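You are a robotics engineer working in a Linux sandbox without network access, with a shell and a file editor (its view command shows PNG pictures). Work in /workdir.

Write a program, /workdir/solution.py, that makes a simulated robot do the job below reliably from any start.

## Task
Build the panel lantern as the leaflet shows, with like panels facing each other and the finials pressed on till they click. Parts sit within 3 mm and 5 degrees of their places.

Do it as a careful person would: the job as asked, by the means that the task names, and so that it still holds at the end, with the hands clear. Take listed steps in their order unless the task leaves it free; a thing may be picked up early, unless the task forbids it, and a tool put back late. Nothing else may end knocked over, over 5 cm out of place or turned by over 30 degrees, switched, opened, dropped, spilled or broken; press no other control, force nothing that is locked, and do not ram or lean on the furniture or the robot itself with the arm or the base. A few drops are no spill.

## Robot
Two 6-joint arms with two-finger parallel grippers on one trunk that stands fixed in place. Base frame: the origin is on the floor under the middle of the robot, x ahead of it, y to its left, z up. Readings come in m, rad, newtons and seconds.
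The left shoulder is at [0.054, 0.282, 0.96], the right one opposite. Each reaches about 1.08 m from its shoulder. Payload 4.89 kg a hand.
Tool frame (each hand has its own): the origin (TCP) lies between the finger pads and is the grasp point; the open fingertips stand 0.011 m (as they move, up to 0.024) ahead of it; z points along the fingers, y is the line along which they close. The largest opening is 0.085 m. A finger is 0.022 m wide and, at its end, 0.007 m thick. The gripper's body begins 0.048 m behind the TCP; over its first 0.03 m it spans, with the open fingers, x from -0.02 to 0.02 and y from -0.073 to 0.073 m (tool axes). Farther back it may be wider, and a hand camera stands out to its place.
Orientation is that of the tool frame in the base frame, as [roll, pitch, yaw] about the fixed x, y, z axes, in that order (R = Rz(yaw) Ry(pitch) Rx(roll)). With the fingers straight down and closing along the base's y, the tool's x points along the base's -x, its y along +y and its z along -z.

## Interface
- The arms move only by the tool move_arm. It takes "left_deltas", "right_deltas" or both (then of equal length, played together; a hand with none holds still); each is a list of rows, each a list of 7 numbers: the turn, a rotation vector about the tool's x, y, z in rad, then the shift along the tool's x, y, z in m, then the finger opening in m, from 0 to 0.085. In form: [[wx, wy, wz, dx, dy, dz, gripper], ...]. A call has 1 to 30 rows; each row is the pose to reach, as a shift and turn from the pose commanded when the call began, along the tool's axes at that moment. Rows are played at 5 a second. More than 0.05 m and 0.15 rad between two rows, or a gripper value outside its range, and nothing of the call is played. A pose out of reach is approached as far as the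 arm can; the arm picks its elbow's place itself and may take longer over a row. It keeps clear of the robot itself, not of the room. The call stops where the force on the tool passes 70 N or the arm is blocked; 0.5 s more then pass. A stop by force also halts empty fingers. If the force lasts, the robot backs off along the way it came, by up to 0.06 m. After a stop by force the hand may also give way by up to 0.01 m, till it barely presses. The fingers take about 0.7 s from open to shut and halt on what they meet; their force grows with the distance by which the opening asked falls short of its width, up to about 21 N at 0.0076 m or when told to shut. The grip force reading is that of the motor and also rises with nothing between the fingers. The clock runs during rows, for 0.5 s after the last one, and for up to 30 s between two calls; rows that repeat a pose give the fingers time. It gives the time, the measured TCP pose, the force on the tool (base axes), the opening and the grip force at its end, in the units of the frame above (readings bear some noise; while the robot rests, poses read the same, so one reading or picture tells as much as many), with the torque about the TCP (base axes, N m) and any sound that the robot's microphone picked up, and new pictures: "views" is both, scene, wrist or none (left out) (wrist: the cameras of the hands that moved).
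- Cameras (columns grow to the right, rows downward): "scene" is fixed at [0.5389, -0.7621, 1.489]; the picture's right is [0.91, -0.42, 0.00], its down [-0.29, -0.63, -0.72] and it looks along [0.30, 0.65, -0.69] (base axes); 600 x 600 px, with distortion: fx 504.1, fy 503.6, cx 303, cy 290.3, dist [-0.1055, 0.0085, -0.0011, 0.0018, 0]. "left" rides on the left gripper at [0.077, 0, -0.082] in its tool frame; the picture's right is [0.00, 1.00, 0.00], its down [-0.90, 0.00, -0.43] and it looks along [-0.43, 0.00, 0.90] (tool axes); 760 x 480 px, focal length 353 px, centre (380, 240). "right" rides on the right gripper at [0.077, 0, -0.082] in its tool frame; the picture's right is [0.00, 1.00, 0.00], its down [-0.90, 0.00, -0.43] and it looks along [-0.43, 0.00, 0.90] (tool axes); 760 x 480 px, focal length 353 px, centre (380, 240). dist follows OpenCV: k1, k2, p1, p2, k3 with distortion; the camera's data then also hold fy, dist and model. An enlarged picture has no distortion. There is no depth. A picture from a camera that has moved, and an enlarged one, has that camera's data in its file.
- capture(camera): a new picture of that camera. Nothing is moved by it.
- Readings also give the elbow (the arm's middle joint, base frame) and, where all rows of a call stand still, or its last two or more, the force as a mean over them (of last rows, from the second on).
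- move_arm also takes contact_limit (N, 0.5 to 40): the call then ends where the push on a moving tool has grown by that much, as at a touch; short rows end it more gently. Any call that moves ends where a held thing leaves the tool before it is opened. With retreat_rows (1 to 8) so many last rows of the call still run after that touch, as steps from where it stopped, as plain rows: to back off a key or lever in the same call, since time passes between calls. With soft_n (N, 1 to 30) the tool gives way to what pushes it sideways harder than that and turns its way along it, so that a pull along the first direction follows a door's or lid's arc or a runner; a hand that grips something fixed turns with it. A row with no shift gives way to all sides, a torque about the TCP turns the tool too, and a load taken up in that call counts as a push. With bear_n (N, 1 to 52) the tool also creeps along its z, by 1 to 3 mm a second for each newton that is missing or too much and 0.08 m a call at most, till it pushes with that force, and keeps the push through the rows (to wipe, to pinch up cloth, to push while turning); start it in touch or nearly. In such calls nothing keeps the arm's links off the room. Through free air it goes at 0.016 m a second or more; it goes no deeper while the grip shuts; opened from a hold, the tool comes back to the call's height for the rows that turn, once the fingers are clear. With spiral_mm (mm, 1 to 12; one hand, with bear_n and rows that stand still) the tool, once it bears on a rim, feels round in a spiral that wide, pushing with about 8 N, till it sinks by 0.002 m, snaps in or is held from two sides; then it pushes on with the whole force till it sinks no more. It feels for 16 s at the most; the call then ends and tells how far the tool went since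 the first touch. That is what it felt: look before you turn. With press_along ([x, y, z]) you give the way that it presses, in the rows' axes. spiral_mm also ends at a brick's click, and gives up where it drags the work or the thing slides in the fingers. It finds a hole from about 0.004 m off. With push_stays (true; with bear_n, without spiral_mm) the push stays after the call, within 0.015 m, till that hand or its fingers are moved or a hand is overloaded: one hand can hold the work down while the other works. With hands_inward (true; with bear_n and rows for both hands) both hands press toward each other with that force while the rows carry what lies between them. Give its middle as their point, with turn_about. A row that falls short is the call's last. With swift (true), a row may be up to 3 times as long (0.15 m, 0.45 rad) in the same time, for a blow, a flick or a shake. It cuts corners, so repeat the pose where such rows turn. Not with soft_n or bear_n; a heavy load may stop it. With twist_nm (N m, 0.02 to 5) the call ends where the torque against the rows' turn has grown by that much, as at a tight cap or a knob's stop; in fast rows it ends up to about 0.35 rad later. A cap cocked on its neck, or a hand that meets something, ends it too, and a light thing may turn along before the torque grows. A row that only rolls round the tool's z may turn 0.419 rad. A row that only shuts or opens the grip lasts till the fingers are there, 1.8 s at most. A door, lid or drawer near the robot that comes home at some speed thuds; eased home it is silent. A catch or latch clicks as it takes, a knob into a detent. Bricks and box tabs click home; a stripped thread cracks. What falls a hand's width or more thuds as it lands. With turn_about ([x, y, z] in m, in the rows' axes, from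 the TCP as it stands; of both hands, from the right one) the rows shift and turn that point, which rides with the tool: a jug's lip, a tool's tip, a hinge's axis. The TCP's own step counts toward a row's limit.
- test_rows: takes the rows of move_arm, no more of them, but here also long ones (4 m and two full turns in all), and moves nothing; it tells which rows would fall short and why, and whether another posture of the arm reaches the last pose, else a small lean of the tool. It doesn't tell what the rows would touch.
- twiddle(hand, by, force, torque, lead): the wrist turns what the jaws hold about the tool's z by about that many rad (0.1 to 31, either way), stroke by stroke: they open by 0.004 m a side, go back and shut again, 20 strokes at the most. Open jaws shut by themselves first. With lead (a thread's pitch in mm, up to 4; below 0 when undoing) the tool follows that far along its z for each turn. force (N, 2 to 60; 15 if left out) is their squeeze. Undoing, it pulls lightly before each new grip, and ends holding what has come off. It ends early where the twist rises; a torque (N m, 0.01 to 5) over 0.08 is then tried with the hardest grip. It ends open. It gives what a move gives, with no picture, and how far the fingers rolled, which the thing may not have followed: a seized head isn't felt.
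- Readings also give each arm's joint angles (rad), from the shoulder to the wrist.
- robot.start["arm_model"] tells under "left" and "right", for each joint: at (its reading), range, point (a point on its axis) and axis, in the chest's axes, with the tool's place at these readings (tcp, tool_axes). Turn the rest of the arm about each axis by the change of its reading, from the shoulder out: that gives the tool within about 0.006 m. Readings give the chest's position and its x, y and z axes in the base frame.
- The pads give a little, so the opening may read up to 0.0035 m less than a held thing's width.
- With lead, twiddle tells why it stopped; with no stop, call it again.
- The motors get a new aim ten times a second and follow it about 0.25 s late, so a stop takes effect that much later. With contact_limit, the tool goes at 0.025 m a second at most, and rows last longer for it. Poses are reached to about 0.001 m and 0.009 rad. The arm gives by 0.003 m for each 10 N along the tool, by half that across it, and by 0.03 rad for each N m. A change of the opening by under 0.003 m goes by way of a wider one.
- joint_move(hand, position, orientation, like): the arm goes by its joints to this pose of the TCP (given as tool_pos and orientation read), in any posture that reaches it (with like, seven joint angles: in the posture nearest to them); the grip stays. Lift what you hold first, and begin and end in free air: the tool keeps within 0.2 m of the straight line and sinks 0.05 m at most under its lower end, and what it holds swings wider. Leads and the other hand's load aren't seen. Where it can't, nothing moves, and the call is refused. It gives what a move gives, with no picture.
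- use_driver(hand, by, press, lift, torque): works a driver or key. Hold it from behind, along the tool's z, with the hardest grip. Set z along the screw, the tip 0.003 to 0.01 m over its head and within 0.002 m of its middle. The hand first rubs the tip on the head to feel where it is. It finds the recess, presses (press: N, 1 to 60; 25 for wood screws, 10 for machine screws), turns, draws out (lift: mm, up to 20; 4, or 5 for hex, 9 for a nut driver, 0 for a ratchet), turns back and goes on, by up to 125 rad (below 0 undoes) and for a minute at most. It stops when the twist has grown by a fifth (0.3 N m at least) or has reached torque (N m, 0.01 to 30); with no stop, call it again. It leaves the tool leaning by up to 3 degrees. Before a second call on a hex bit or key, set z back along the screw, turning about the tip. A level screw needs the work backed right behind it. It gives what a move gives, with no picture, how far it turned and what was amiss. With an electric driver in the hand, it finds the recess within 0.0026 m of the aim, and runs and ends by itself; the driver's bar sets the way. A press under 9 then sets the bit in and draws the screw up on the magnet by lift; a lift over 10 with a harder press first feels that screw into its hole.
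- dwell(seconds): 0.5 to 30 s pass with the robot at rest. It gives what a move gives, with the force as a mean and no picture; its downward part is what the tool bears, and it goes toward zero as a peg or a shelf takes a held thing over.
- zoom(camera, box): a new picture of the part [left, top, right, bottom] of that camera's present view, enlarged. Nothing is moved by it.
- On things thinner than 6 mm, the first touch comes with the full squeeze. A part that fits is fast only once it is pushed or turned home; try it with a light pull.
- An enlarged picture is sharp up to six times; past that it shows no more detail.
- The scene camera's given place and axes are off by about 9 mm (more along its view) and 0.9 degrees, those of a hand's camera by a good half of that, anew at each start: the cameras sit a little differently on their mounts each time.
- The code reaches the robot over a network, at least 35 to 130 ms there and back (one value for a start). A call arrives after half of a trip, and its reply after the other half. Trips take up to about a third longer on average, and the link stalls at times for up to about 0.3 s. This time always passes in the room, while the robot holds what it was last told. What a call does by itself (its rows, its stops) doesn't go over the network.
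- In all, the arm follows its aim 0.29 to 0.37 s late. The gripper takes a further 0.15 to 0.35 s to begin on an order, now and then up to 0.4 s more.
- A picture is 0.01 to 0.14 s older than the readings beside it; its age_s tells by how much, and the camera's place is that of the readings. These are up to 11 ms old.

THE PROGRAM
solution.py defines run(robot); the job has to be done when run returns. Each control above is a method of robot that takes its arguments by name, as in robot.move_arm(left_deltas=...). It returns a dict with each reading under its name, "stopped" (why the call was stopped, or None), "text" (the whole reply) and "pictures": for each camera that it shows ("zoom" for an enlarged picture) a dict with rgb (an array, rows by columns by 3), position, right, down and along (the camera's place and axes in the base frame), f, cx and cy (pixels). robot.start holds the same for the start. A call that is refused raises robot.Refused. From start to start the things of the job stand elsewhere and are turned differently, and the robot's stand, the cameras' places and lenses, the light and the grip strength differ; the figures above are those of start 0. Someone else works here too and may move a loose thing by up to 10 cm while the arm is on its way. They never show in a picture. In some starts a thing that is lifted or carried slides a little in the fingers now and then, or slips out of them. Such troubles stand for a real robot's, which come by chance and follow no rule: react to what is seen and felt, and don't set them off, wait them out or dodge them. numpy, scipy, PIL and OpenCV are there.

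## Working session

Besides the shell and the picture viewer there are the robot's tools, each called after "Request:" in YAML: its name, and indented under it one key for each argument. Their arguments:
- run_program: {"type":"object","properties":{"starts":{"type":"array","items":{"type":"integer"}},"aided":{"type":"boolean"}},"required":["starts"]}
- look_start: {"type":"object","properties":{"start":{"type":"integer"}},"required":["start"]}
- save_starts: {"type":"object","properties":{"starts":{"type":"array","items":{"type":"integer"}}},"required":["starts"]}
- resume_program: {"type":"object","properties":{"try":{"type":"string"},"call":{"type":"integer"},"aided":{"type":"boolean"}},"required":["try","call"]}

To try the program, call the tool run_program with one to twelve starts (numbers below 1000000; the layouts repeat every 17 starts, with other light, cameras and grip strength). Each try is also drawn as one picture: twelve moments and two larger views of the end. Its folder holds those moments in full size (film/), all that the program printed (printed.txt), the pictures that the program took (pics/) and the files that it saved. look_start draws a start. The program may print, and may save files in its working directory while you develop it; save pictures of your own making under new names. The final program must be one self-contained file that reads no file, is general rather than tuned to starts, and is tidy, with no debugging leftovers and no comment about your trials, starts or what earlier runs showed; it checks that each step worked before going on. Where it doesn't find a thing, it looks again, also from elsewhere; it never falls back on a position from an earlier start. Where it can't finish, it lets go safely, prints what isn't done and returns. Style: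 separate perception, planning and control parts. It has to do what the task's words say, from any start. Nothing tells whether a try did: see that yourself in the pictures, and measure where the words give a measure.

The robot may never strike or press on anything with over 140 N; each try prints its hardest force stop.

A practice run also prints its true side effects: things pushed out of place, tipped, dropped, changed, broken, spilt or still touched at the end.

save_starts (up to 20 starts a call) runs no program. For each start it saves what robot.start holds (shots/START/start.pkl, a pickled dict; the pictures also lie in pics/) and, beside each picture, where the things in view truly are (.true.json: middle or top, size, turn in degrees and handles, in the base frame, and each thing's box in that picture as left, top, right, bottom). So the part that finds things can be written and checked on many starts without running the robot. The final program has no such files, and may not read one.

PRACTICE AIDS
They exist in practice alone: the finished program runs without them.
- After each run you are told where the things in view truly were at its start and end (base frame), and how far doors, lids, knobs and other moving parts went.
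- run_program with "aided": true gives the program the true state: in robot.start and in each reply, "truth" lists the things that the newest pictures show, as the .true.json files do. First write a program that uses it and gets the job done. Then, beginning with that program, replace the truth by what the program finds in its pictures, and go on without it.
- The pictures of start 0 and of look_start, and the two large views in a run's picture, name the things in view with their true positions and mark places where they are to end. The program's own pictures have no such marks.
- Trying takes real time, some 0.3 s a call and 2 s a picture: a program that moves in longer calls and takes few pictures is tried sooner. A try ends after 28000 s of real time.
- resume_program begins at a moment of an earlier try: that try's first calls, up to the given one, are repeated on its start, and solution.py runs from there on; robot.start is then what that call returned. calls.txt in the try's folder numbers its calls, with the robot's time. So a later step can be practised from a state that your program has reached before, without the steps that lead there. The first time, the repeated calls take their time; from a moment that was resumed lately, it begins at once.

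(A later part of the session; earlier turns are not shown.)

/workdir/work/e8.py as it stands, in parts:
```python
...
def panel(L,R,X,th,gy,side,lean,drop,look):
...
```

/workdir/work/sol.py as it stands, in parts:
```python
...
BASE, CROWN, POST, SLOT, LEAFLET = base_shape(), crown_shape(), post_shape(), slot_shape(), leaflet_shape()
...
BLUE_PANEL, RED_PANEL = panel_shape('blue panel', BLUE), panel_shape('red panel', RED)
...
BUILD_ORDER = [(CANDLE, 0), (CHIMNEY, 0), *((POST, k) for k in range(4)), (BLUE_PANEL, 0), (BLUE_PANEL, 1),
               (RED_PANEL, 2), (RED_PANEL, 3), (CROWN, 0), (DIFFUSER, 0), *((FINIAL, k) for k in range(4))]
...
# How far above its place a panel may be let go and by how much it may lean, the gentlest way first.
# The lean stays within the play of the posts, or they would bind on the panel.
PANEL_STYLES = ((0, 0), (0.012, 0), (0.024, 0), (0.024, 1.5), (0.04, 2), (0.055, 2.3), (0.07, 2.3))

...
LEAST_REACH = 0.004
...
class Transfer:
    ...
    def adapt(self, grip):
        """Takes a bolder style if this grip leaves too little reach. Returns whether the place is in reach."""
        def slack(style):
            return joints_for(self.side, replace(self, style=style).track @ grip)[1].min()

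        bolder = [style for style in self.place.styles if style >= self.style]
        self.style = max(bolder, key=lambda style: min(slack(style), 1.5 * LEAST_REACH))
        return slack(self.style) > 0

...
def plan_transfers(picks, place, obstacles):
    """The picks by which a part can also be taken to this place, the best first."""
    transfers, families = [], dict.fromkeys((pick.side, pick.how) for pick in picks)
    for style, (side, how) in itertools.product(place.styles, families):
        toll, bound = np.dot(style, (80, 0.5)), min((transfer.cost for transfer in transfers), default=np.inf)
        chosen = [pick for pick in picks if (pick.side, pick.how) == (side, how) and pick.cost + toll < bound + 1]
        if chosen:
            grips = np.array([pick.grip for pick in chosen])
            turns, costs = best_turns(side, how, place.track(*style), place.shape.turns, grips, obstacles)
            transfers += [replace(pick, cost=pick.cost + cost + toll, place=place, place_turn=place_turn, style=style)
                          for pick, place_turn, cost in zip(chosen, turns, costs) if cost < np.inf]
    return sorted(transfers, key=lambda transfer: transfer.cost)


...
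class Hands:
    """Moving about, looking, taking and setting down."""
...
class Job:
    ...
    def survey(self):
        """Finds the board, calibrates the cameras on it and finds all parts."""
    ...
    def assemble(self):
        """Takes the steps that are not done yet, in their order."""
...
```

```bash
cd /workdir/work; python3 - <<'E'
def sub(f,a,b):
    s=open('src/'+f).read(); assert s.count(a)==1,(f,a,s.count(a)); open('src/'+f,'w').write(s.replace(a,b))
sub('e1_grasps.py','''# The lean stays within the play of the posts, or they would bind on the panel.
PANEL_STYLES = ((0, 0), (0.012, 0), (0.024, 0), (0.024, 1.5), (0.04, 2), (0.055, 2.3), (0.07, 2.3))''',
'''# The last one takes up all the play of the posts, which may then bind on the panel.
PANEL_STYLES = ((0, 0), (0.012, 0), (0.024, 0), (0.024, 1.5), (0.047, 2), (0.055, 2.3), (0.07, 2.8))''')
sub('e1_grasps.py','''        toll, bound = np.dot(style, (80, 0.5)), min((transfer.cost for transfer in transfers), default=np.inf)
''','''        toll, bound = 80 * style[0] + style[1] ** 2 / 3, min((known.cost for known in transfers), default=np.inf)
''')
sub('e1_grasps.py','min(slack(style), 1.5 * LEAST_REACH))','min(slack(style), LEAST_REACH))')
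E
python3 build.py; awk 'length>120' sol.py; python3 unused.py; python3 t_h5.py | grep -v post | head -18 & python3 t_mock.py | tail -5; wait; cat build.py
```

```text
[]
034_start317 [919.1   0.1 776.4] [array([186.9, -21.6, -31.7])]
   770 right 10.45 (0.047, 2) tilt 76 [-54.5   0.  109.5] [29.   7.3  6.4  6.6  7.6] True
   770 left 10.51 (0.047, 2) tilt 76 [-54.5   0.  109.5] [28.6  6.9  6.   6.2  7.3] True
   835 left 10.54 (0.047, 2) tilt 76 [-54.5   0.  109.5] [28.6  6.9  6.   6.2  7.3] True
   835 left 10.77 (0.047, 2) tilt 76 [-54.5   0.  117.5] [28.1  6.4  5.5  5.7  7.3] True
   900 left 10.68 (0.047, 2) tilt 76 [-54.5   0.  109.5] [28.6  6.9  6.   6.2  7.3] True
   900 left 10.92 (0.047, 2) tilt 76 [-54.5   0.  117.5] [28.1  6.4  5.5  5.7  7.3] True
   965 left 15.58 (0.07, 2.8) tilt 65 [-53.6   0.   91.1] [32.2 10.6  7.6  6.3  7.2] True
   965 left 15.62 (0.07, 2.8) tilt 65 [-53.6   0.   91.1] [32.2 10.6  7.6  6.3  7.2] True
034_start323 [918.4  -0.1 776. ] [array([ 177.4, -142.2,  -32.5])]
   769 right 10.15 (0.047, 2) tilt 76 [-54.5   0.  109.5] [29.8  8.1  7.2  7.4  8.5] True
   769 right 10.31 (0.047, 2) tilt 76 [-54.5   0.  109.5] [29.8  8.1  7.2  7.4  8.5] True
   834 left 10.39 (0.047, 2) tilt 76 [-54.5   0.  109.5] [29.1  7.3  6.4  6.6  7.7] True
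   834 left 10.62 (0.047, 2) tilt 76 [-54.5   0.  117.5] [28.5  6.8  6.   6.1  7.7] True
   899 left 10.53 (0.047, 2) tilt 76 [-54.5   0.  109.5] [29.1  7.3  6.4  6.6  7.7] True
   899 left 10.77 (0.047, 2) tilt 76 [-54.5   0.  117.5] [28.5  6.8  6.   6.1  7.7] True
   964 left 15.34 (0.07, 2.8) tilt 65 [-53.6   0.   91.1] [32.6 11.   8.   6.7  7.7] True
   964 left 15.38 (0.07, 2.8) tilt 65 [-53.6   0.   91.1] [32.6 11.   8.   6.7  7.7] True
  push 2 6
  push 2 12
Trying again: the finial has not clicked, or has come loose again.
Not done: finial.
candle 0 0.0000 False; chimney 0 0.0000 False; post 0 0.0000 False; post 1 0.0000 False; post 2 0.0000 False; post 3 0.0000 False; blue panel 0 0.0000 False; blue panel 1 0.0000 False; red panel 2 0.0000 False; red panel 3 0.0000 False; crown 0 0.0000 False; diffuser 0 0.0000 False; finial 0 0.0000 True; finial 1 0.0000 True; finial 3 0.0000 True; import glob,sys
src=''.join(open(f).read() for f in sorted(glob.glob('/workdir/work/src/[a-y]*.py'))).rstrip()+'\n'
open('/workdir/work/sol.py','w').write(src)
if len(sys.argv)>1:
    for extra in sys.argv[2:]: src+='\n\n'+open(extra).read()
    open('/workdir/solution.py','w').write(src)
```

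```bash
cd /workdir/work; cat > x_far.py <<'E'
_ig=Hands.in_grooves
def _ig2(s,*a):
    r=_ig(s,*a); _S['ig']=_S.get('ig',0)+1; print('grooves',r,a[1].style,end='; ')
    return r and _S['ig']>1
Hands.in_grooves=_ig2
def _build(self):
    self.survey()
    order=[(0,1,2,3),(0,1,2,3),(0,1,2,3),(0,1,2,3),(0,2,3,1),(1,2,3,0)][_RNG.integers(6)]; print(order)
    BUILD_ORDER[:]=[(POST,k) for k in order[:3]]; self.assemble()
    BUILD_ORDER[:]=[(POST,k) for k in range(4)]+[(BLUE_PANEL,0)]; self.assemble()
Job.build=_build
_CAP=1300
E
python3 build.py x dev.py x_far.py
```

```text
(no output)
```

Request:
run_program:
  starts: [1309,1201,1303,1207,901,912,918,306,317,323,334,340]
  aided: true

```text
start 1309: the program ran to its end; ended at 276 s after 135 calls; force stops 0; side effects: none; picture: runs/045_start1309/film.png
truly, at the start (base frame, m): battery candle middle [0.705, 0.177, 0.767], turned 114.0 degrees; opal chimney middle [0.707, -0.474, 0.765], turned 162.0 degrees; grooved post middle [0.769, 0.3, 0.835], turned -90.0 degrees; grooved post middle [0.834, 0.3, 0.835], turned -90.0 degrees; grooved post middle [0.899, 0.3, 0.835], turned -90.0 degrees; grooved post middle [0.964, 0.3, 0.835], turned -90.0 degrees; fabric panel middle [0.9, 0.19, 0.811], turned -90.0 degrees; fabric panel middle [0.768, 0.19, 0.812], turned -90.0 degrees; fabric panel middle [0.965, 0.19, 0.811], turned -90.0 degrees; fabric panel middle [0.835, 0.19, 0.811], turned -90.0 degrees; crown frame middle [0.914, -0.2, 0.769], turned -90.0 degrees; opal diffuser middle [0.895, -0.451, 0.76], turned 117.0 degrees; finial middle [0.728, -0.346, 0.764], turned -95.0 degrees; finial middle [0.766, -0.036, 0.764], turned 123.0 degrees; finial middle [0.841, -0.338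, 0.764], turned 104.0 degrees; finial middle [0.91, -0.319, 0.764], turned -122.0 degrees
truly, at the end (base frame, m): battery candle middle [0.705, 0.177, 0.767], turned 114.0 degrees; opal chimney middle [0.707, -0.474, 0.765], turned 162.0 degrees; grooved post middle [0.977, -0.058, 0.839], turned -90.0 degrees; grooved post middle [0.977, 0.058, 0.839], turned -89.0 degrees; grooved post middle [0.861, -0.059, 0.839], turned -91.0 degrees; grooved post middle [0.861, 0.058, 0.839], turned -90.0 degrees; fabric panel middle [0.977, 0.0, 0.837], turned -90.0 degrees; fabric panel middle [0.768, 0.19, 0.812], turned -90.0 degrees; fabric panel middle [0.965, 0.19, 0.811], turned -90.0 degrees; fabric panel middle [0.835, 0.19, 0.812], turned -90.0 degrees; crown frame middle [0.914, -0.2, 0.769], turned -90.0 degrees; opal diffuser middle [0.895, -0.451, 0.76], turned 117.0 degrees; finial middle [0.728, -0.346, 0.764], turned -95.0 degrees; finial middle [0.766, -0.036, 0.764], turned 123.0 degrees; finial middle [0.841, -0.338, 0.764], turned 104.0 degrees; finial middle [0.91, -0.319, 0.764], turned -122.0 degrees
(0, 1, 2, 3)
grooves True (0, 0); grooves True (0, 0); grooves True (0, 0); grooves True (0, 0); grooves True (0, 0); grooves True (0.047, 2); The lantern is built.
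t 276 s, cpu 14 s, 39 views, 135 calls, 168 MB

start 1201: the program ran to its end; ended at 367 s after 169 calls; force stops 0; side effects: none; picture: runs/045_start1201/film.png
truly, at the start (base frame, m): battery candle middle [0.728, 0.165, 0.773], turned 179.0 degrees; opal chimney middle [0.783, -0.402, 0.789], turned 144.0 degrees; grooved post middle [0.769, 0.3, 0.835], turned -90.0 degrees; grooved post middle [0.834, 0.3, 0.835], turned -90.0 degrees; grooved post middle [0.899, 0.3, 0.835], turned -90.0 degrees; grooved post middle [0.964, 0.3, 0.835], turned -90.0 degrees; fabric panel middle [0.9, 0.19, 0.811], turned -90.0 degrees; fabric panel middle [0.768, 0.19, 0.811], turned -90.0 degrees; fabric panel middle [0.965, 0.19, 0.811], turned -90.0 degrees; fabric panel middle [0.835, 0.19, 0.811], turned -90.0 degrees; crown frame middle [0.914, -0.2, 0.769], turned -90.0 degrees; opal diffuser middle [0.953, -0.425, 0.763], turned -20.0 degrees; finial middle [0.687, -0.198, 0.752], turned 103.0 degrees; finial middle [0.792, -0.182, 0.764], turned -22.0 degrees; finial middle [0.701, -0.124, 0.752], turned 104.0 degrees; finial middle [0.729, -0.041, 0.764], turned -91.0 degrees
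truly, at the end (base frame, m): battery candle middle [0.728, 0.165, 0.773], turned 179.0 degrees; opal chimney middle [0.783, -0.402, 0.789], turned 144.0 degrees; grooved post middle [0.977, 0.058, 0.839], turned -90.0 degrees; grooved post middle [0.977, -0.058, 0.839], turned -91.0 degrees; grooved post middle [0.861, 0.057, 0.839], turned -90.0 degrees; grooved post middle [0.861, -0.058, 0.839], turned -90.0 degrees; fabric panel middle [0.977, -0.001, 0.837], turned -90.0 degrees; fabric panel middle [0.769, 0.19, 0.811], turned -90.0 degrees; fabric panel middle [0.964, 0.19, 0.811], turned -90.0 degrees; fabric panel middle [0.834, 0.19, 0.811], turned -90.0 degrees; crown frame middle [0.914, -0.2, 0.769], turned -90.0 degrees; opal diffuser middle [0.953, -0.425, 0.763], turned -20.0 degrees; finial middle [0.687, -0.198, 0.752], turned 103.0 degrees; finial middle [0.792, -0.182, 0.764], turned -22.0 degrees; finial middle [0.701, -0.124, 0.752], turned 104.0 degrees; finial middle [0.729, -0.041, 0.764], turned -91.0 degrees
(1, 2, 3, 0)
grooves True (0, 0); grooves True (0, 0); grooves True (0, 0); grooves True (0, 0); Trying again: the post cannot be taken straight to its place.
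grooves True (0, 0); grooves True (0, 0); grooves False (0.047, 2); grooves True (0.047, 2); The lantern is built.
t 367 s, cpu 16 s, 50 views, 169 calls, 166 MB

start 1303: the program ran to its end; ended at 271 s after 127 calls; force stops 0; side effects: none; picture: runs/045_start1303/film.png
truly, at the start (base frame, m): battery candle middle [0.728, 0.165, 0.773], turned 179.0 degrees; opal chimney middle [0.783, -0.402, 0.789], turned 144.0 degrees; grooved post middle [0.769, 0.3, 0.835], turned -90.0 degrees; grooved post middle [0.834, 0.3, 0.835], turned -90.0 degrees; grooved post middle [0.899, 0.3, 0.835], turned -90.0 degrees; grooved post middle [0.964, 0.3, 0.835], turned -90.0 degrees; fabric panel middle [0.9, 0.19, 0.811], turned -90.0 degrees; fabric panel middle [0.768, 0.19, 0.811], turned -90.0 degrees; fabric panel middle [0.965, 0.19, 0.811], turned -90.0 degrees; fabric panel middle [0.835, 0.19, 0.811], turned -90.0 degrees; crown frame middle [0.914, -0.2, 0.769], turned -90.0 degrees; opal diffuser middle [0.953, -0.425, 0.763], turned -20.0 degrees; finial middle [0.687, -0.198, 0.752], turned 103.0 degrees; finial middle [0.792, -0.182, 0.764], turned -22.0 degrees; finial middle [0.701, -0.124, 0.752], turned 104.0 degrees; finial middle [0.729, -0.041, 0.764], turned -91.0 degrees
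truly, at the end (base frame, m): battery candle middle [0.728, 0.165, 0.773], turned 179.0 degrees; opal chimney middle [0.783, -0.402, 0.789], turned 144.0 degrees; grooved post middle [0.977, -0.058, 0.839], turned -90.0 degrees; grooved post middle [0.977, 0.057, 0.839], turned -90.0 degrees; grooved post middle [0.861, -0.058, 0.839], turned -90.0 degrees; grooved post middle [0.861, 0.058, 0.839], turned -90.0 degrees; fabric panel middle [0.977, 0.0, 0.837], turned -90.0 degrees; fabric panel middle [0.768, 0.19, 0.812], turned -90.0 degrees; fabric panel middle [0.965, 0.19, 0.811], turned -90.0 degrees; fabric panel middle [0.835, 0.19, 0.811], turned -90.0 degrees; crown frame middle [0.914, -0.2, 0.769], turned -90.0 degrees; opal diffuser middle [0.953, -0.425, 0.763], turned -20.0 degrees; finial middle [0.687, -0.198, 0.752], turned 103.0 degrees; finial middle [0.792, -0.182, 0.764], turned -22.0 degrees; finial middle [0.701, -0.124, 0.752], turned 104.0 degrees; finial middle [0.729, -0.041, 0.764], turned -91.0 degrees
(0, 1, 2, 3)
grooves True (0, 0); grooves True (0, 0); grooves True (0, 0); grooves True (0, 0); grooves True (0, 0); grooves True (0.047, 2); The lantern is built.
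t 271 s, cpu 14 s, 39 views, 127 calls, 167 MB

start 1207: the program ran to its end; ended at 275 s after 131 calls; force stops 0; side effects: none; picture: runs/045_start1207/film.png
truly, at the start (base frame, m): battery candle middle [0.705, 0.177, 0.767], turned 114.0 degrees; opal chimney middle [0.707, -0.474, 0.765], turned 162.0 degrees; grooved post middle [0.769, 0.3, 0.835], turned -90.0 degrees; grooved post middle [0.834, 0.3, 0.835], turned -90.0 degrees; grooved post middle [0.899, 0.3, 0.835], turned -90.0 degrees; grooved post middle [0.964, 0.3, 0.835], turned -90.0 degrees; fabric panel middle [0.9, 0.19, 0.811], turned -90.0 degrees; fabric panel middle [0.768, 0.19, 0.812], turned -90.0 degrees; fabric panel middle [0.965, 0.19, 0.811], turned -90.0 degrees; fabric panel middle [0.835, 0.19, 0.811], turned -90.0 degrees; crown frame middle [0.914, -0.2, 0.769], turned -90.0 degrees; opal diffuser middle [0.895, -0.451, 0.76], turned 117.0 degrees; finial middle [0.728, -0.346, 0.764], turned -95.0 degrees; finial middle [0.766, -0.036, 0.764], turned 123.0 degrees; finial middle [0.841, -0.338, 0.764], turned 104.0 degrees; finial middle [0.91, -0.319, 0.764], turned -122.0 degrees
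truly, at the end (base frame, m): battery candle middle [0.705, 0.177, 0.767], turned 114.0 degrees; opal chimney middle [0.707, -0.474, 0.765], turned 162.0 degrees; grooved post middle [0.977, -0.059, 0.839], turned -90.0 degrees; grooved post middle [0.977, 0.057, 0.839], turned -90.0 degrees; grooved post middle [0.861, -0.059, 0.839], turned -90.0 degrees; grooved post middle [0.861, 0.058, 0.839], turned -90.0 degrees; fabric panel middle [0.977, 0.0, 0.837], turned -90.0 degrees; fabric panel middle [0.768, 0.19, 0.812], turned -90.0 degrees; fabric panel middle [0.965, 0.19, 0.811], turned -90.0 degrees; fabric panel middle [0.835, 0.19, 0.812], turned -90.0 degrees; crown frame middle [0.914, -0.2, 0.769], turned -90.0 degrees; opal diffuser middle [0.895, -0.451, 0.76], turned 117.0 degrees; finial middle [0.728, -0.346, 0.764], turned -95.0 degrees; finial middle [0.766, -0.036, 0.764], turned 123.0 degrees; finial middle [0.841, -0.338, 0.764], turned 104.0 degrees; finial middle [0.91, -0.319, 0.764], turned -122.0 degrees
(0, 1, 2, 3)
grooves True (0, 0); grooves True (0, 0); grooves True (0, 0); grooves True (0, 0); grooves True (0, 0); grooves True (0.047, 2); The lantern is built.
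t 275 s, cpu 14 s, 39 views, 131 calls, 168 MB

start 901: the program ran to its end; ended at 321 s after 158 calls; force stops 0; side effects: none; picture: runs/045_start901/film.png
truly, at the start (base frame, m): battery candle middle [0.705, 0.177, 0.767], turned 114.0 degrees; opal chimney middle [0.707, -0.474, 0.765], turned 162.0 degrees; grooved post middle [0.769, 0.3, 0.835], turned -90.0 degrees; grooved post middle [0.834, 0.3, 0.835], turned -90.0 degrees; grooved post middle [0.899, 0.3, 0.835], turned -90.0 degrees; grooved post middle [0.964, 0.3, 0.835], turned -90.0 degrees; fabric panel middle [0.9, 0.19, 0.811], turned -90.0 degrees; fabric panel middle [0.768, 0.19, 0.812], turned -90.0 degrees; fabric panel middle [0.965, 0.19, 0.811], turned -90.0 degrees; fabric panel middle [0.835, 0.19, 0.811], turned -90.0 degrees; crown frame middle [0.914, -0.2, 0.769], turned -90.0 degrees; opal diffuser middle [0.895, -0.451, 0.76], turned 117.0 degrees; finial middle [0.728, -0.346, 0.764], turned -95.0 degrees; finial middle [0.766, -0.036, 0.764], turned 123.0 degrees; finial middle [0.841, -0.338, 0.764], turned 104.0 degrees; finial middle [0.91, -0.319, 0.764], turned -122.0 degrees
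truly, at the end (base frame, m): battery candle middle [0.705, 0.177, 0.767], turned 114.0 degrees; opal chimney middle [0.707, -0.474, 0.765], turned 162.0 degrees; grooved post middle [0.977, -0.059, 0.839], turned -90.0 degrees; grooved post middle [0.861, -0.059, 0.839], turned -90.0 degrees; grooved post middle [0.977, 0.058, 0.839], turned -89.0 degrees; grooved post middle [0.861, 0.058, 0.839], turned -90.0 degrees; fabric panel middle [0.977, -0.001, 0.837], turned -90.0 degrees; fabric panel middle [0.769, 0.19, 0.811], turned -90.0 degrees; fabric panel middle [0.964, 0.19, 0.811], turned -90.0 degrees; fabric panel middle [0.834, 0.19, 0.811], turned -90.0 degrees; crown frame middle [0.914, -0.2, 0.769], turned -90.0 degrees; opal diffuser middle [0.895, -0.451, 0.76], turned 117.0 degrees; finial middle [0.728, -0.346, 0.764], turned -95.0 degrees; finial middle [0.766, -0.036, 0.764], turned 123.0 degrees; finial middle [0.841, -0.338, 0.764], turned 104.0 degrees; finial middle [0.91, -0.319, 0.764], turned -122.0 degrees
(0, 2, 3, 1)
grooves True (0, 0); grooves True (0, 0); grooves True (0, 0); grooves True (0, 0); Trying again: the post cannot be taken straight to its place.
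grooves True (0, 0); grooves True (0, 0); grooves True (0.047, 2); The lantern is built.
t 321 s, cpu 15 s, 46 views, 158 calls, 166 MB

start 912: the program ran to its end; ended at 310 s after 157 calls; force stops 0; side effects: none; picture: runs/045_start912/film.png
truly, at the start (base frame, m): battery candle middle [0.728, 0.165, 0.773], turned 179.0 degrees; opal chimney middle [0.783, -0.402, 0.789], turned 144.0 degrees; grooved post middle [0.769, 0.3, 0.835], turned -90.0 degrees; grooved post middle [0.834, 0.3, 0.835], turned -90.0 degrees; grooved post middle [0.899, 0.3, 0.835], turned -90.0 degrees; grooved post middle [0.964, 0.3, 0.835], turned -90.0 degrees; fabric panel middle [0.9, 0.19, 0.811], turned -90.0 degrees; fabric panel middle [0.768, 0.19, 0.811], turned -90.0 degrees; fabric panel middle [0.965, 0.19, 0.811], turned -90.0 degrees; fabric panel middle [0.835, 0.19, 0.811], turned -90.0 degrees; crown frame middle [0.914, -0.2, 0.769], turned -90.0 degrees; opal diffuser middle [0.953, -0.425, 0.763], turned -20.0 degrees; finial middle [0.687, -0.198, 0.752], turned 103.0 degrees; finial middle [0.792, -0.182, 0.764], turned -22.0 degrees; finial middle [0.701, -0.124, 0.752], turned 104.0 degrees; finial middle [0.729, -0.041, 0.764], turned -91.0 degrees
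truly, at the end (base frame, m): battery candle middle [0.728, 0.165, 0.773], turned 179.0 degrees; opal chimney middle [0.783, -0.402, 0.789], turned 144.0 degrees; grooved post middle [0.977, -0.059, 0.839], turned -90.0 degrees; grooved post middle [0.861, -0.058, 0.839], turned -90.0 degrees; grooved post middle [0.977, 0.058, 0.839], turned -89.0 degrees; grooved post middle [0.861, 0.057, 0.839], turned -90.0 degrees; fabric panel middle [0.977, -0.001, 0.837], turned -90.0 degrees; fabric panel middle [0.769, 0.19, 0.811], turned -90.0 degrees; fabric panel middle [0.964, 0.19, 0.811], turned -90.0 degrees; fabric panel middle [0.834, 0.19, 0.811], turned -90.0 degrees; crown frame middle [0.914, -0.2, 0.769], turned -90.0 degrees; opal diffuser middle [0.953, -0.425, 0.763], turned -20.0 degrees; finial middle [0.687, -0.198, 0.752], turned 103.0 degrees; finial middle [0.792, -0.182, 0.764], turned -22.0 degrees; finial middle [0.701, -0.124, 0.752], turned 104.0 degrees; finial middle [0.729, -0.041, 0.764], turned -91.0 degrees
(0, 2, 3, 1)
grooves True (0, 0); grooves True (0, 0); grooves True (0, 0); grooves True (0, 0); Trying again: the post cannot be taken straight to its place.
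grooves True (0, 0); grooves True (0, 0); grooves True (0.047, 2); The lantern is built.
t 310 s, cpu 16 s, 46 views, 157 calls, 167 MB

start 918: the program ran to its end; ended at 267 s after 127 calls; force stops 0; side effects: none; picture: runs/045_start918/film.png
truly, at the start (base frame, m): battery candle middle [0.705, 0.177, 0.767], turned 114.0 degrees; opal chimney middle [0.707, -0.474, 0.765], turned 162.0 degrees; grooved post middle [0.769, 0.3, 0.835], turned -90.0 degrees; grooved post middle [0.834, 0.3, 0.835], turned -90.0 degrees; grooved post middle [0.899, 0.3, 0.835], turned -90.0 degrees; grooved post middle [0.964, 0.3, 0.835], turned -90.0 degrees; fabric panel middle [0.9, 0.19, 0.811], turned -90.0 degrees; fabric panel middle [0.768, 0.19, 0.812], turned -90.0 degrees; fabric panel middle [0.965, 0.19, 0.811], turned -90.0 degrees; fabric panel middle [0.835, 0.19, 0.811], turned -90.0 degrees; crown frame middle [0.914, -0.2, 0.769], turned -90.0 degrees; opal diffuser middle [0.895, -0.451, 0.76], turned 117.0 degrees; finial middle [0.728, -0.346, 0.764], turned -95.0 degrees; finial middle [0.766, -0.036, 0.764], turned 123.0 degrees; finial middle [0.841, -0.338, 0.764], turned 104.0 degrees; finial middle [0.91, -0.319, 0.764], turned -122.0 degrees
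truly, at the end (base frame, m): battery candle middle [0.705, 0.177, 0.767], turned 114.0 degrees; opal chimney middle [0.707, -0.474, 0.765], turned 162.0 degrees; grooved post middle [0.977, -0.058, 0.839], turned -90.0 degrees; grooved post middle [0.977, 0.058, 0.839], turned -90.0 degrees; grooved post middle [0.861, -0.058, 0.839], turned -90.0 degrees; grooved post middle [0.861, 0.058, 0.839], turned -90.0 degrees; fabric panel middle [0.977, -0.001, 0.837], turned -90.0 degrees; fabric panel middle [0.768, 0.19, 0.812], turned -90.0 degrees; fabric panel middle [0.965, 0.19, 0.811], turned -90.0 degrees; fabric panel middle [0.835, 0.19, 0.812], turned -90.0 degrees; crown frame middle [0.914, -0.2, 0.769], turned -90.0 degrees; opal diffuser middle [0.895, -0.451, 0.76], turned 117.0 degrees; finial middle [0.728, -0.346, 0.764], turned -95.0 degrees; finial middle [0.766, -0.036, 0.764], turned 123.0 degrees; finial middle [0.841, -0.338, 0.764], turned 104.0 degrees; finial middle [0.91, -0.319, 0.764], turned -122.0 degrees
(0, 1, 2, 3)
grooves True (0, 0); grooves True (0, 0); grooves True (0, 0); grooves True (0, 0); grooves True (0, 0); grooves True (0.047, 2); The lantern is built.
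t 267 s, cpu 13 s, 39 views, 127 calls, 167 MB

start 306: the program ran to its end; ended at 299 s after 139 calls; force stops 0; side effects: none; picture: runs/045_start306/film.png
truly, at the start (base frame, m): battery candle middle [0.705, 0.177, 0.767], turned 114.0 degrees; opal chimney middle [0.707, -0.474, 0.765], turned 162.0 degrees; grooved post middle [0.769, 0.3, 0.835], turned -90.0 degrees; grooved post middle [0.834, 0.3, 0.835], turned -90.0 degrees; grooved post middle [0.899, 0.3, 0.835], turned -90.0 degrees; grooved post middle [0.964, 0.3, 0.835], turned -90.0 degrees; fabric panel middle [0.9, 0.19, 0.811], turned -90.0 degrees; fabric panel middle [0.768, 0.19, 0.812], turned -90.0 degrees; fabric panel middle [0.965, 0.19, 0.811], turned -90.0 degrees; fabric panel middle [0.835, 0.19, 0.811], turned -90.0 degrees; crown frame middle [0.914, -0.2, 0.769], turned -90.0 degrees; opal diffuser middle [0.895, -0.451, 0.76], turned 117.0 degrees; finial middle [0.728, -0.346, 0.764], turned -95.0 degrees; finial middle [0.766, -0.036, 0.764], turned 123.0 degrees; finial middle [0.841, -0.338, 0.764], turned 104.0 degrees; finial middle [0.91, -0.319, 0.764], turned -122.0 degrees
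truly, at the end (base frame, m): battery candle middle [0.705, 0.177, 0.767], turned 114.0 degrees; opal chimney middle [0.707, -0.474, 0.765], turned 162.0 degrees; grooved post middle [0.977, -0.059, 0.839], turned -90.0 degrees; grooved post middle [0.977, 0.058, 0.839], turned -89.0 degrees; grooved post middle [0.861, -0.059, 0.839], turned -90.0 degrees; grooved post middle [0.861, 0.057, 0.839], turned -90.0 degrees; fabric panel middle [0.977, -0.001, 0.837], turned -90.0 degrees; fabric panel middle [0.768, 0.19, 0.812], turned -90.0 degrees; fabric panel middle [0.965, 0.19, 0.811], turned -90.0 degrees; fabric panel middle [0.835, 0.19, 0.812], turned -90.0 degrees; crown frame middle [0.914, -0.2, 0.769], turned -90.0 degrees; opal diffuser middle [0.895, -0.451, 0.76], turned 117.0 degrees; finial middle [0.728, -0.346, 0.764], turned -95.0 degrees; finial middle [0.766, -0.036, 0.764], turned 123.0 degrees; finial middle [0.841, -0.338, 0.764], turned 104.0 degrees; finial middle [0.91, -0.319, 0.764], turned -122.0 degrees
(0, 1, 2, 3)
grooves True (0, 0); grooves True (0, 0); grooves True (0, 0); grooves True (0, 0); grooves True (0, 0); grooves False (0.047, 2); grooves True (0.047, 2); The lantern is built.
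t 299 s, cpu 15 s, 43 views, 139 calls, 167 MB

start 317: the program ran to its end; ended at 323 s after 161 calls; force stops 0; side effects: none; picture: runs/045_start317/film.png
truly, at the start (base frame, m): battery candle middle [0.728, 0.165, 0.773], turned 179.0 degrees; opal chimney middle [0.783, -0.402, 0.789], turned 144.0 degrees; grooved post middle [0.769, 0.3, 0.835], turned -90.0 degrees; grooved post middle [0.834, 0.3, 0.835], turned -90.0 degrees; grooved post middle [0.899, 0.3, 0.835], turned -90.0 degrees; grooved post middle [0.964, 0.3, 0.835], turned -90.0 degrees; fabric panel middle [0.9, 0.19, 0.811], turned -90.0 degrees; fabric panel middle [0.768, 0.19, 0.811], turned -90.0 degrees; fabric panel middle [0.965, 0.19, 0.811], turned -90.0 degrees; fabric panel middle [0.835, 0.19, 0.811], turned -90.0 degrees; crown frame middle [0.914, -0.2, 0.769], turned -90.0 degrees; opal diffuser middle [0.953, -0.424, 0.763], turned -20.0 degrees; finial middle [0.687, -0.198, 0.752], turned 103.0 degrees; finial middle [0.792, -0.182, 0.764], turned -22.0 degrees; finial middle [0.701, -0.124, 0.752], turned 104.0 degrees; finial middle [0.729, -0.041, 0.764], turned -91.0 degrees
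truly, at the end (base frame, m): battery candle middle [0.728, 0.165, 0.773], turned 179.0 degrees; opal chimney middle [0.783, -0.402, 0.789], turned 144.0 degrees; grooved post middle [0.977, -0.058, 0.839], turned -89.0 degrees; grooved post middle [0.861, -0.058, 0.839], turned -90.0 degrees; grooved post middle [0.977, 0.058, 0.839], turned -90.0 degrees; grooved post middle [0.861, 0.058, 0.839], turned -90.0 degrees; fabric panel middle [0.977, 0.0, 0.837], turned -91.0 degrees; fabric panel middle [0.769, 0.19, 0.811], turned -90.0 degrees; fabric panel middle [0.964, 0.19, 0.811], turned -90.0 degrees; fabric panel middle [0.834, 0.19, 0.811], turned -90.0 degrees; crown frame middle [0.914, -0.2, 0.769], turned -90.0 degrees; opal diffuser middle [0.953, -0.425, 0.763], turned -20.0 degrees; finial middle [0.687, -0.198, 0.752], turned 103.0 degrees; finial middle [0.792, -0.182, 0.764], turned -22.0 degrees; finial middle [0.701, -0.124, 0.752], turned 104.0 degrees; finial middle [0.729, -0.041, 0.764], turned -91.0 degrees
(0, 2, 3, 1)
grooves True (0, 0); grooves True (0, 0); grooves True (0, 0); grooves True (0, 0); Trying again: the post cannot be taken straight to its place.
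grooves True (0, 0); grooves True (0, 0); grooves True (0.047, 2); The lantern is built.
t 323 s, cpu 15 s, 46 views, 161 calls, 166 MB

start 323: the program ran to its end; ended at 278 s after 127 calls; force stops 0; side effects: none; picture: runs/045_start323/film.png
truly, at the start (base frame, m): battery candle middle [0.705, 0.177, 0.767], turned 114.0 degrees; opal chimney middle [0.707, -0.474, 0.765], turned 162.0 degrees; grooved post middle [0.769, 0.3, 0.835], turned -90.0 degrees; grooved post middle [0.834, 0.3, 0.835], turned -90.0 degrees; grooved post middle [0.899, 0.3, 0.835], turned -90.0 degrees; grooved post middle [0.964, 0.3, 0.835], turned -90.0 degrees; fabric panel middle [0.9, 0.19, 0.811], turned -90.0 degrees; fabric panel middle [0.768, 0.19, 0.812], turned -90.0 degrees; fabric panel middle [0.965, 0.19, 0.811], turned -90.0 degrees; fabric panel middle [0.835, 0.19, 0.811], turned -90.0 degrees; crown frame middle [0.914, -0.2, 0.769], turned -90.0 degrees; opal diffuser middle [0.895, -0.451, 0.76], turned 117.0 degrees; finial middle [0.728, -0.346, 0.764], turned -95.0 degrees; finial middle [0.766, -0.036, 0.764], turned 123.0 degrees; finial middle [0.841, -0.338, 0.764], turned 104.0 degrees; finial middle [0.91, -0.319, 0.764], turned -122.0 degrees
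truly, at the end (base frame, m): battery candle middle [0.705, 0.177, 0.767], turned 114.0 degrees; opal chimney middle [0.707, -0.474, 0.765], turned 162.0 degrees; grooved post middle [0.977, -0.058, 0.839], turned -91.0 degrees; grooved post middle [0.977, 0.058, 0.839], turned -90.0 degrees; grooved post middle [0.861, -0.058, 0.839], turned -90.0 degrees; grooved post middle [0.861, 0.057, 0.839], turned -90.0 degrees; fabric panel middle [0.977, 0.0, 0.837], turned -90.0 degrees; fabric panel middle [0.768, 0.19, 0.812], turned -90.0 degrees; fabric panel middle [0.965, 0.19, 0.811], turned -90.0 degrees; fabric panel middle [0.835, 0.19, 0.812], turned -90.0 degrees; crown frame middle [0.914, -0.2, 0.769], turned -90.0 degrees; opal diffuser middle [0.895, -0.451, 0.76], turned 117.0 degrees; finial middle [0.728, -0.346, 0.764], turned -95.0 degrees; finial middle [0.766, -0.036, 0.764], turned 123.0 degrees; finial middle [0.841, -0.338, 0.764], turned 104.0 degrees; finial middle [0.91, -0.319, 0.764], turned -122.0 degrees
(0, 1, 2, 3)
grooves True (0, 0); grooves True (0, 0); grooves True (0, 0); grooves True (0, 0); grooves True (0, 0); grooves True (0.047, 2); The lantern is built.
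t 278 s, cpu 14 s, 39 views, 127 calls, 166 MB

start 334: the program ran to its end; ended at 458 s after 231 calls; force stops 0; side effects: none; picture: runs/045_start334/film.png
truly, at the start (base frame, m): battery candle middle [0.728, 0.165, 0.773], turned 179.0 degrees; opal chimney middle [0.783, -0.402, 0.789], turned 144.0 degrees; grooved post middle [0.769, 0.3, 0.835], turned -90.0 degrees; grooved post middle [0.834, 0.3, 0.835], turned -90.0 degrees; grooved post middle [0.899, 0.3, 0.835], turned -90.0 degrees; grooved post middle [0.964, 0.3, 0.835], turned -90.0 degrees; fabric panel middle [0.9, 0.19, 0.811], turned -90.0 degrees; fabric panel middle [0.768, 0.19, 0.811], turned -90.0 degrees; fabric panel middle [0.965, 0.19, 0.811], turned -90.0 degrees; fabric panel middle [0.835, 0.19, 0.811], turned -90.0 degrees; crown frame middle [0.914, -0.2, 0.769], turned -90.0 degrees; opal diffuser middle [0.953, -0.425, 0.763], turned -20.0 degrees; finial middle [0.687, -0.198, 0.752], turned 103.0 degrees; finial middle [0.792, -0.182, 0.764], turned -22.0 degrees; finial middle [0.701, -0.124, 0.752], turned 104.0 degrees; finial middle [0.729, -0.041, 0.764], turned -91.0 degrees
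truly, at the end (base frame, m): battery candle middle [0.728, 0.165, 0.773], turned 179.0 degrees; opal chimney middle [0.783, -0.402, 0.789], turned 144.0 degrees; grooved post middle [0.977, -0.058, 0.839], turned -90.0 degrees; grooved post middle [0.977, 0.058, 0.839], turned -91.0 degrees; grooved post middle [0.861, -0.058, 0.839], turned -90.0 degrees; grooved post middle [0.861, 0.057, 0.839], turned -90.0 degrees; fabric panel middle [0.977, 0.0, 0.837], turned -90.0 degrees; fabric panel middle [0.769, 0.19, 0.811], turned -90.0 degrees; fabric panel middle [0.964, 0.19, 0.811], turned -90.0 degrees; fabric panel middle [0.834, 0.19, 0.811], turned -90.0 degrees; crown frame middle [0.914, -0.2, 0.769], turned -90.0 degrees; opal diffuser middle [0.953, -0.425, 0.763], turned -20.0 degrees; finial middle [0.687, -0.198, 0.752], turned 103.0 degrees; finial middle [0.792, -0.182, 0.764], turned -22.0 degrees; finial middle [0.701, -0.124, 0.752], turned 104.0 degrees; finial middle [0.729, -0.041, 0.764], turned -91.0 degrees
(0, 1, 2, 3)
grooves True (0, 0); grooves True (0, 0); grooves True (0, 0); grooves True (0, 0); Trying again: the post slipped out of the fingers.
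grooves True (0, 0); grooves True (0.047, 2); The lantern is built.
t 458 s, cpu 25 s, 55 views, 231 calls, 332 MB

start 340: the program ran to its end; ended at 263 s after 129 calls; force stops 0; side effects: none; picture: runs/045_start340/film.png
truly, at the start (base frame, m): battery candle middle [0.705, 0.177, 0.767], turned 114.0 degrees; opal chimney middle [0.707, -0.474, 0.765], turned 162.0 degrees; grooved post middle [0.769, 0.3, 0.835], turned -90.0 degrees; grooved post middle [0.834, 0.3, 0.835], turned -90.0 degrees; grooved post middle [0.899, 0.3, 0.835], turned -90.0 degrees; grooved post middle [0.964, 0.3, 0.835], turned -90.0 degrees; fabric panel middle [0.9, 0.19, 0.811], turned -90.0 degrees; fabric panel middle [0.768, 0.19, 0.812], turned -90.0 degrees; fabric panel middle [0.965, 0.19, 0.811], turned -90.0 degrees; fabric panel middle [0.835, 0.19, 0.811], turned -90.0 degrees; crown frame middle [0.914, -0.2, 0.769], turned -90.0 degrees; opal diffuser middle [0.895, -0.451, 0.76], turned 117.0 degrees; finial middle [0.728, -0.346, 0.764], turned -95.0 degrees; finial middle [0.766, -0.036, 0.764], turned 123.0 degrees; finial middle [0.841, -0.338, 0.764], turned 104.0 degrees; finial middle [0.91, -0.319, 0.764], turned -122.0 degrees
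truly, at the end (base frame, m): battery candle middle [0.705, 0.177, 0.767], turned 114.0 degrees; opal chimney middle [0.707, -0.474, 0.765], turned 162.0 degrees; grooved post middle [0.977, -0.059, 0.839], turned -90.0 degrees; grooved post middle [0.977, 0.058, 0.839], turned -90.0 degrees; grooved post middle [0.861, -0.059, 0.839], turned -90.0 degrees; grooved post middle [0.861, 0.058, 0.839], turned -90.0 degrees; fabric panel middle [0.977, -0.001, 0.837], turned -89.0 degrees; fabric panel middle [0.768, 0.19, 0.812], turned -90.0 degrees; fabric panel middle [0.965, 0.19, 0.811], turned -90.0 degrees; fabric panel middle [0.835, 0.19, 0.812], turned -90.0 degrees; crown frame middle [0.914, -0.2, 0.769], turned -90.0 degrees; opal diffuser middle [0.895, -0.451, 0.76], turned 117.0 degrees; finial middle [0.728, -0.346, 0.764], turned -95.0 degrees; finial middle [0.766, -0.036, 0.764], turned 123.0 degrees; finial middle [0.841, -0.338, 0.764], turned 104.0 degrees; finial middle [0.91, -0.319, 0.764], turned -122.0 degrees
(0, 1, 2, 3)
grooves True (0, 0); grooves True (0, 0); grooves True (0, 0); grooves True (0, 0); grooves True (0, 0); grooves True (0.047, 2); The lantern is built.
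t 263 s, cpu 14 s, 39 views, 129 calls, 164 MB
```

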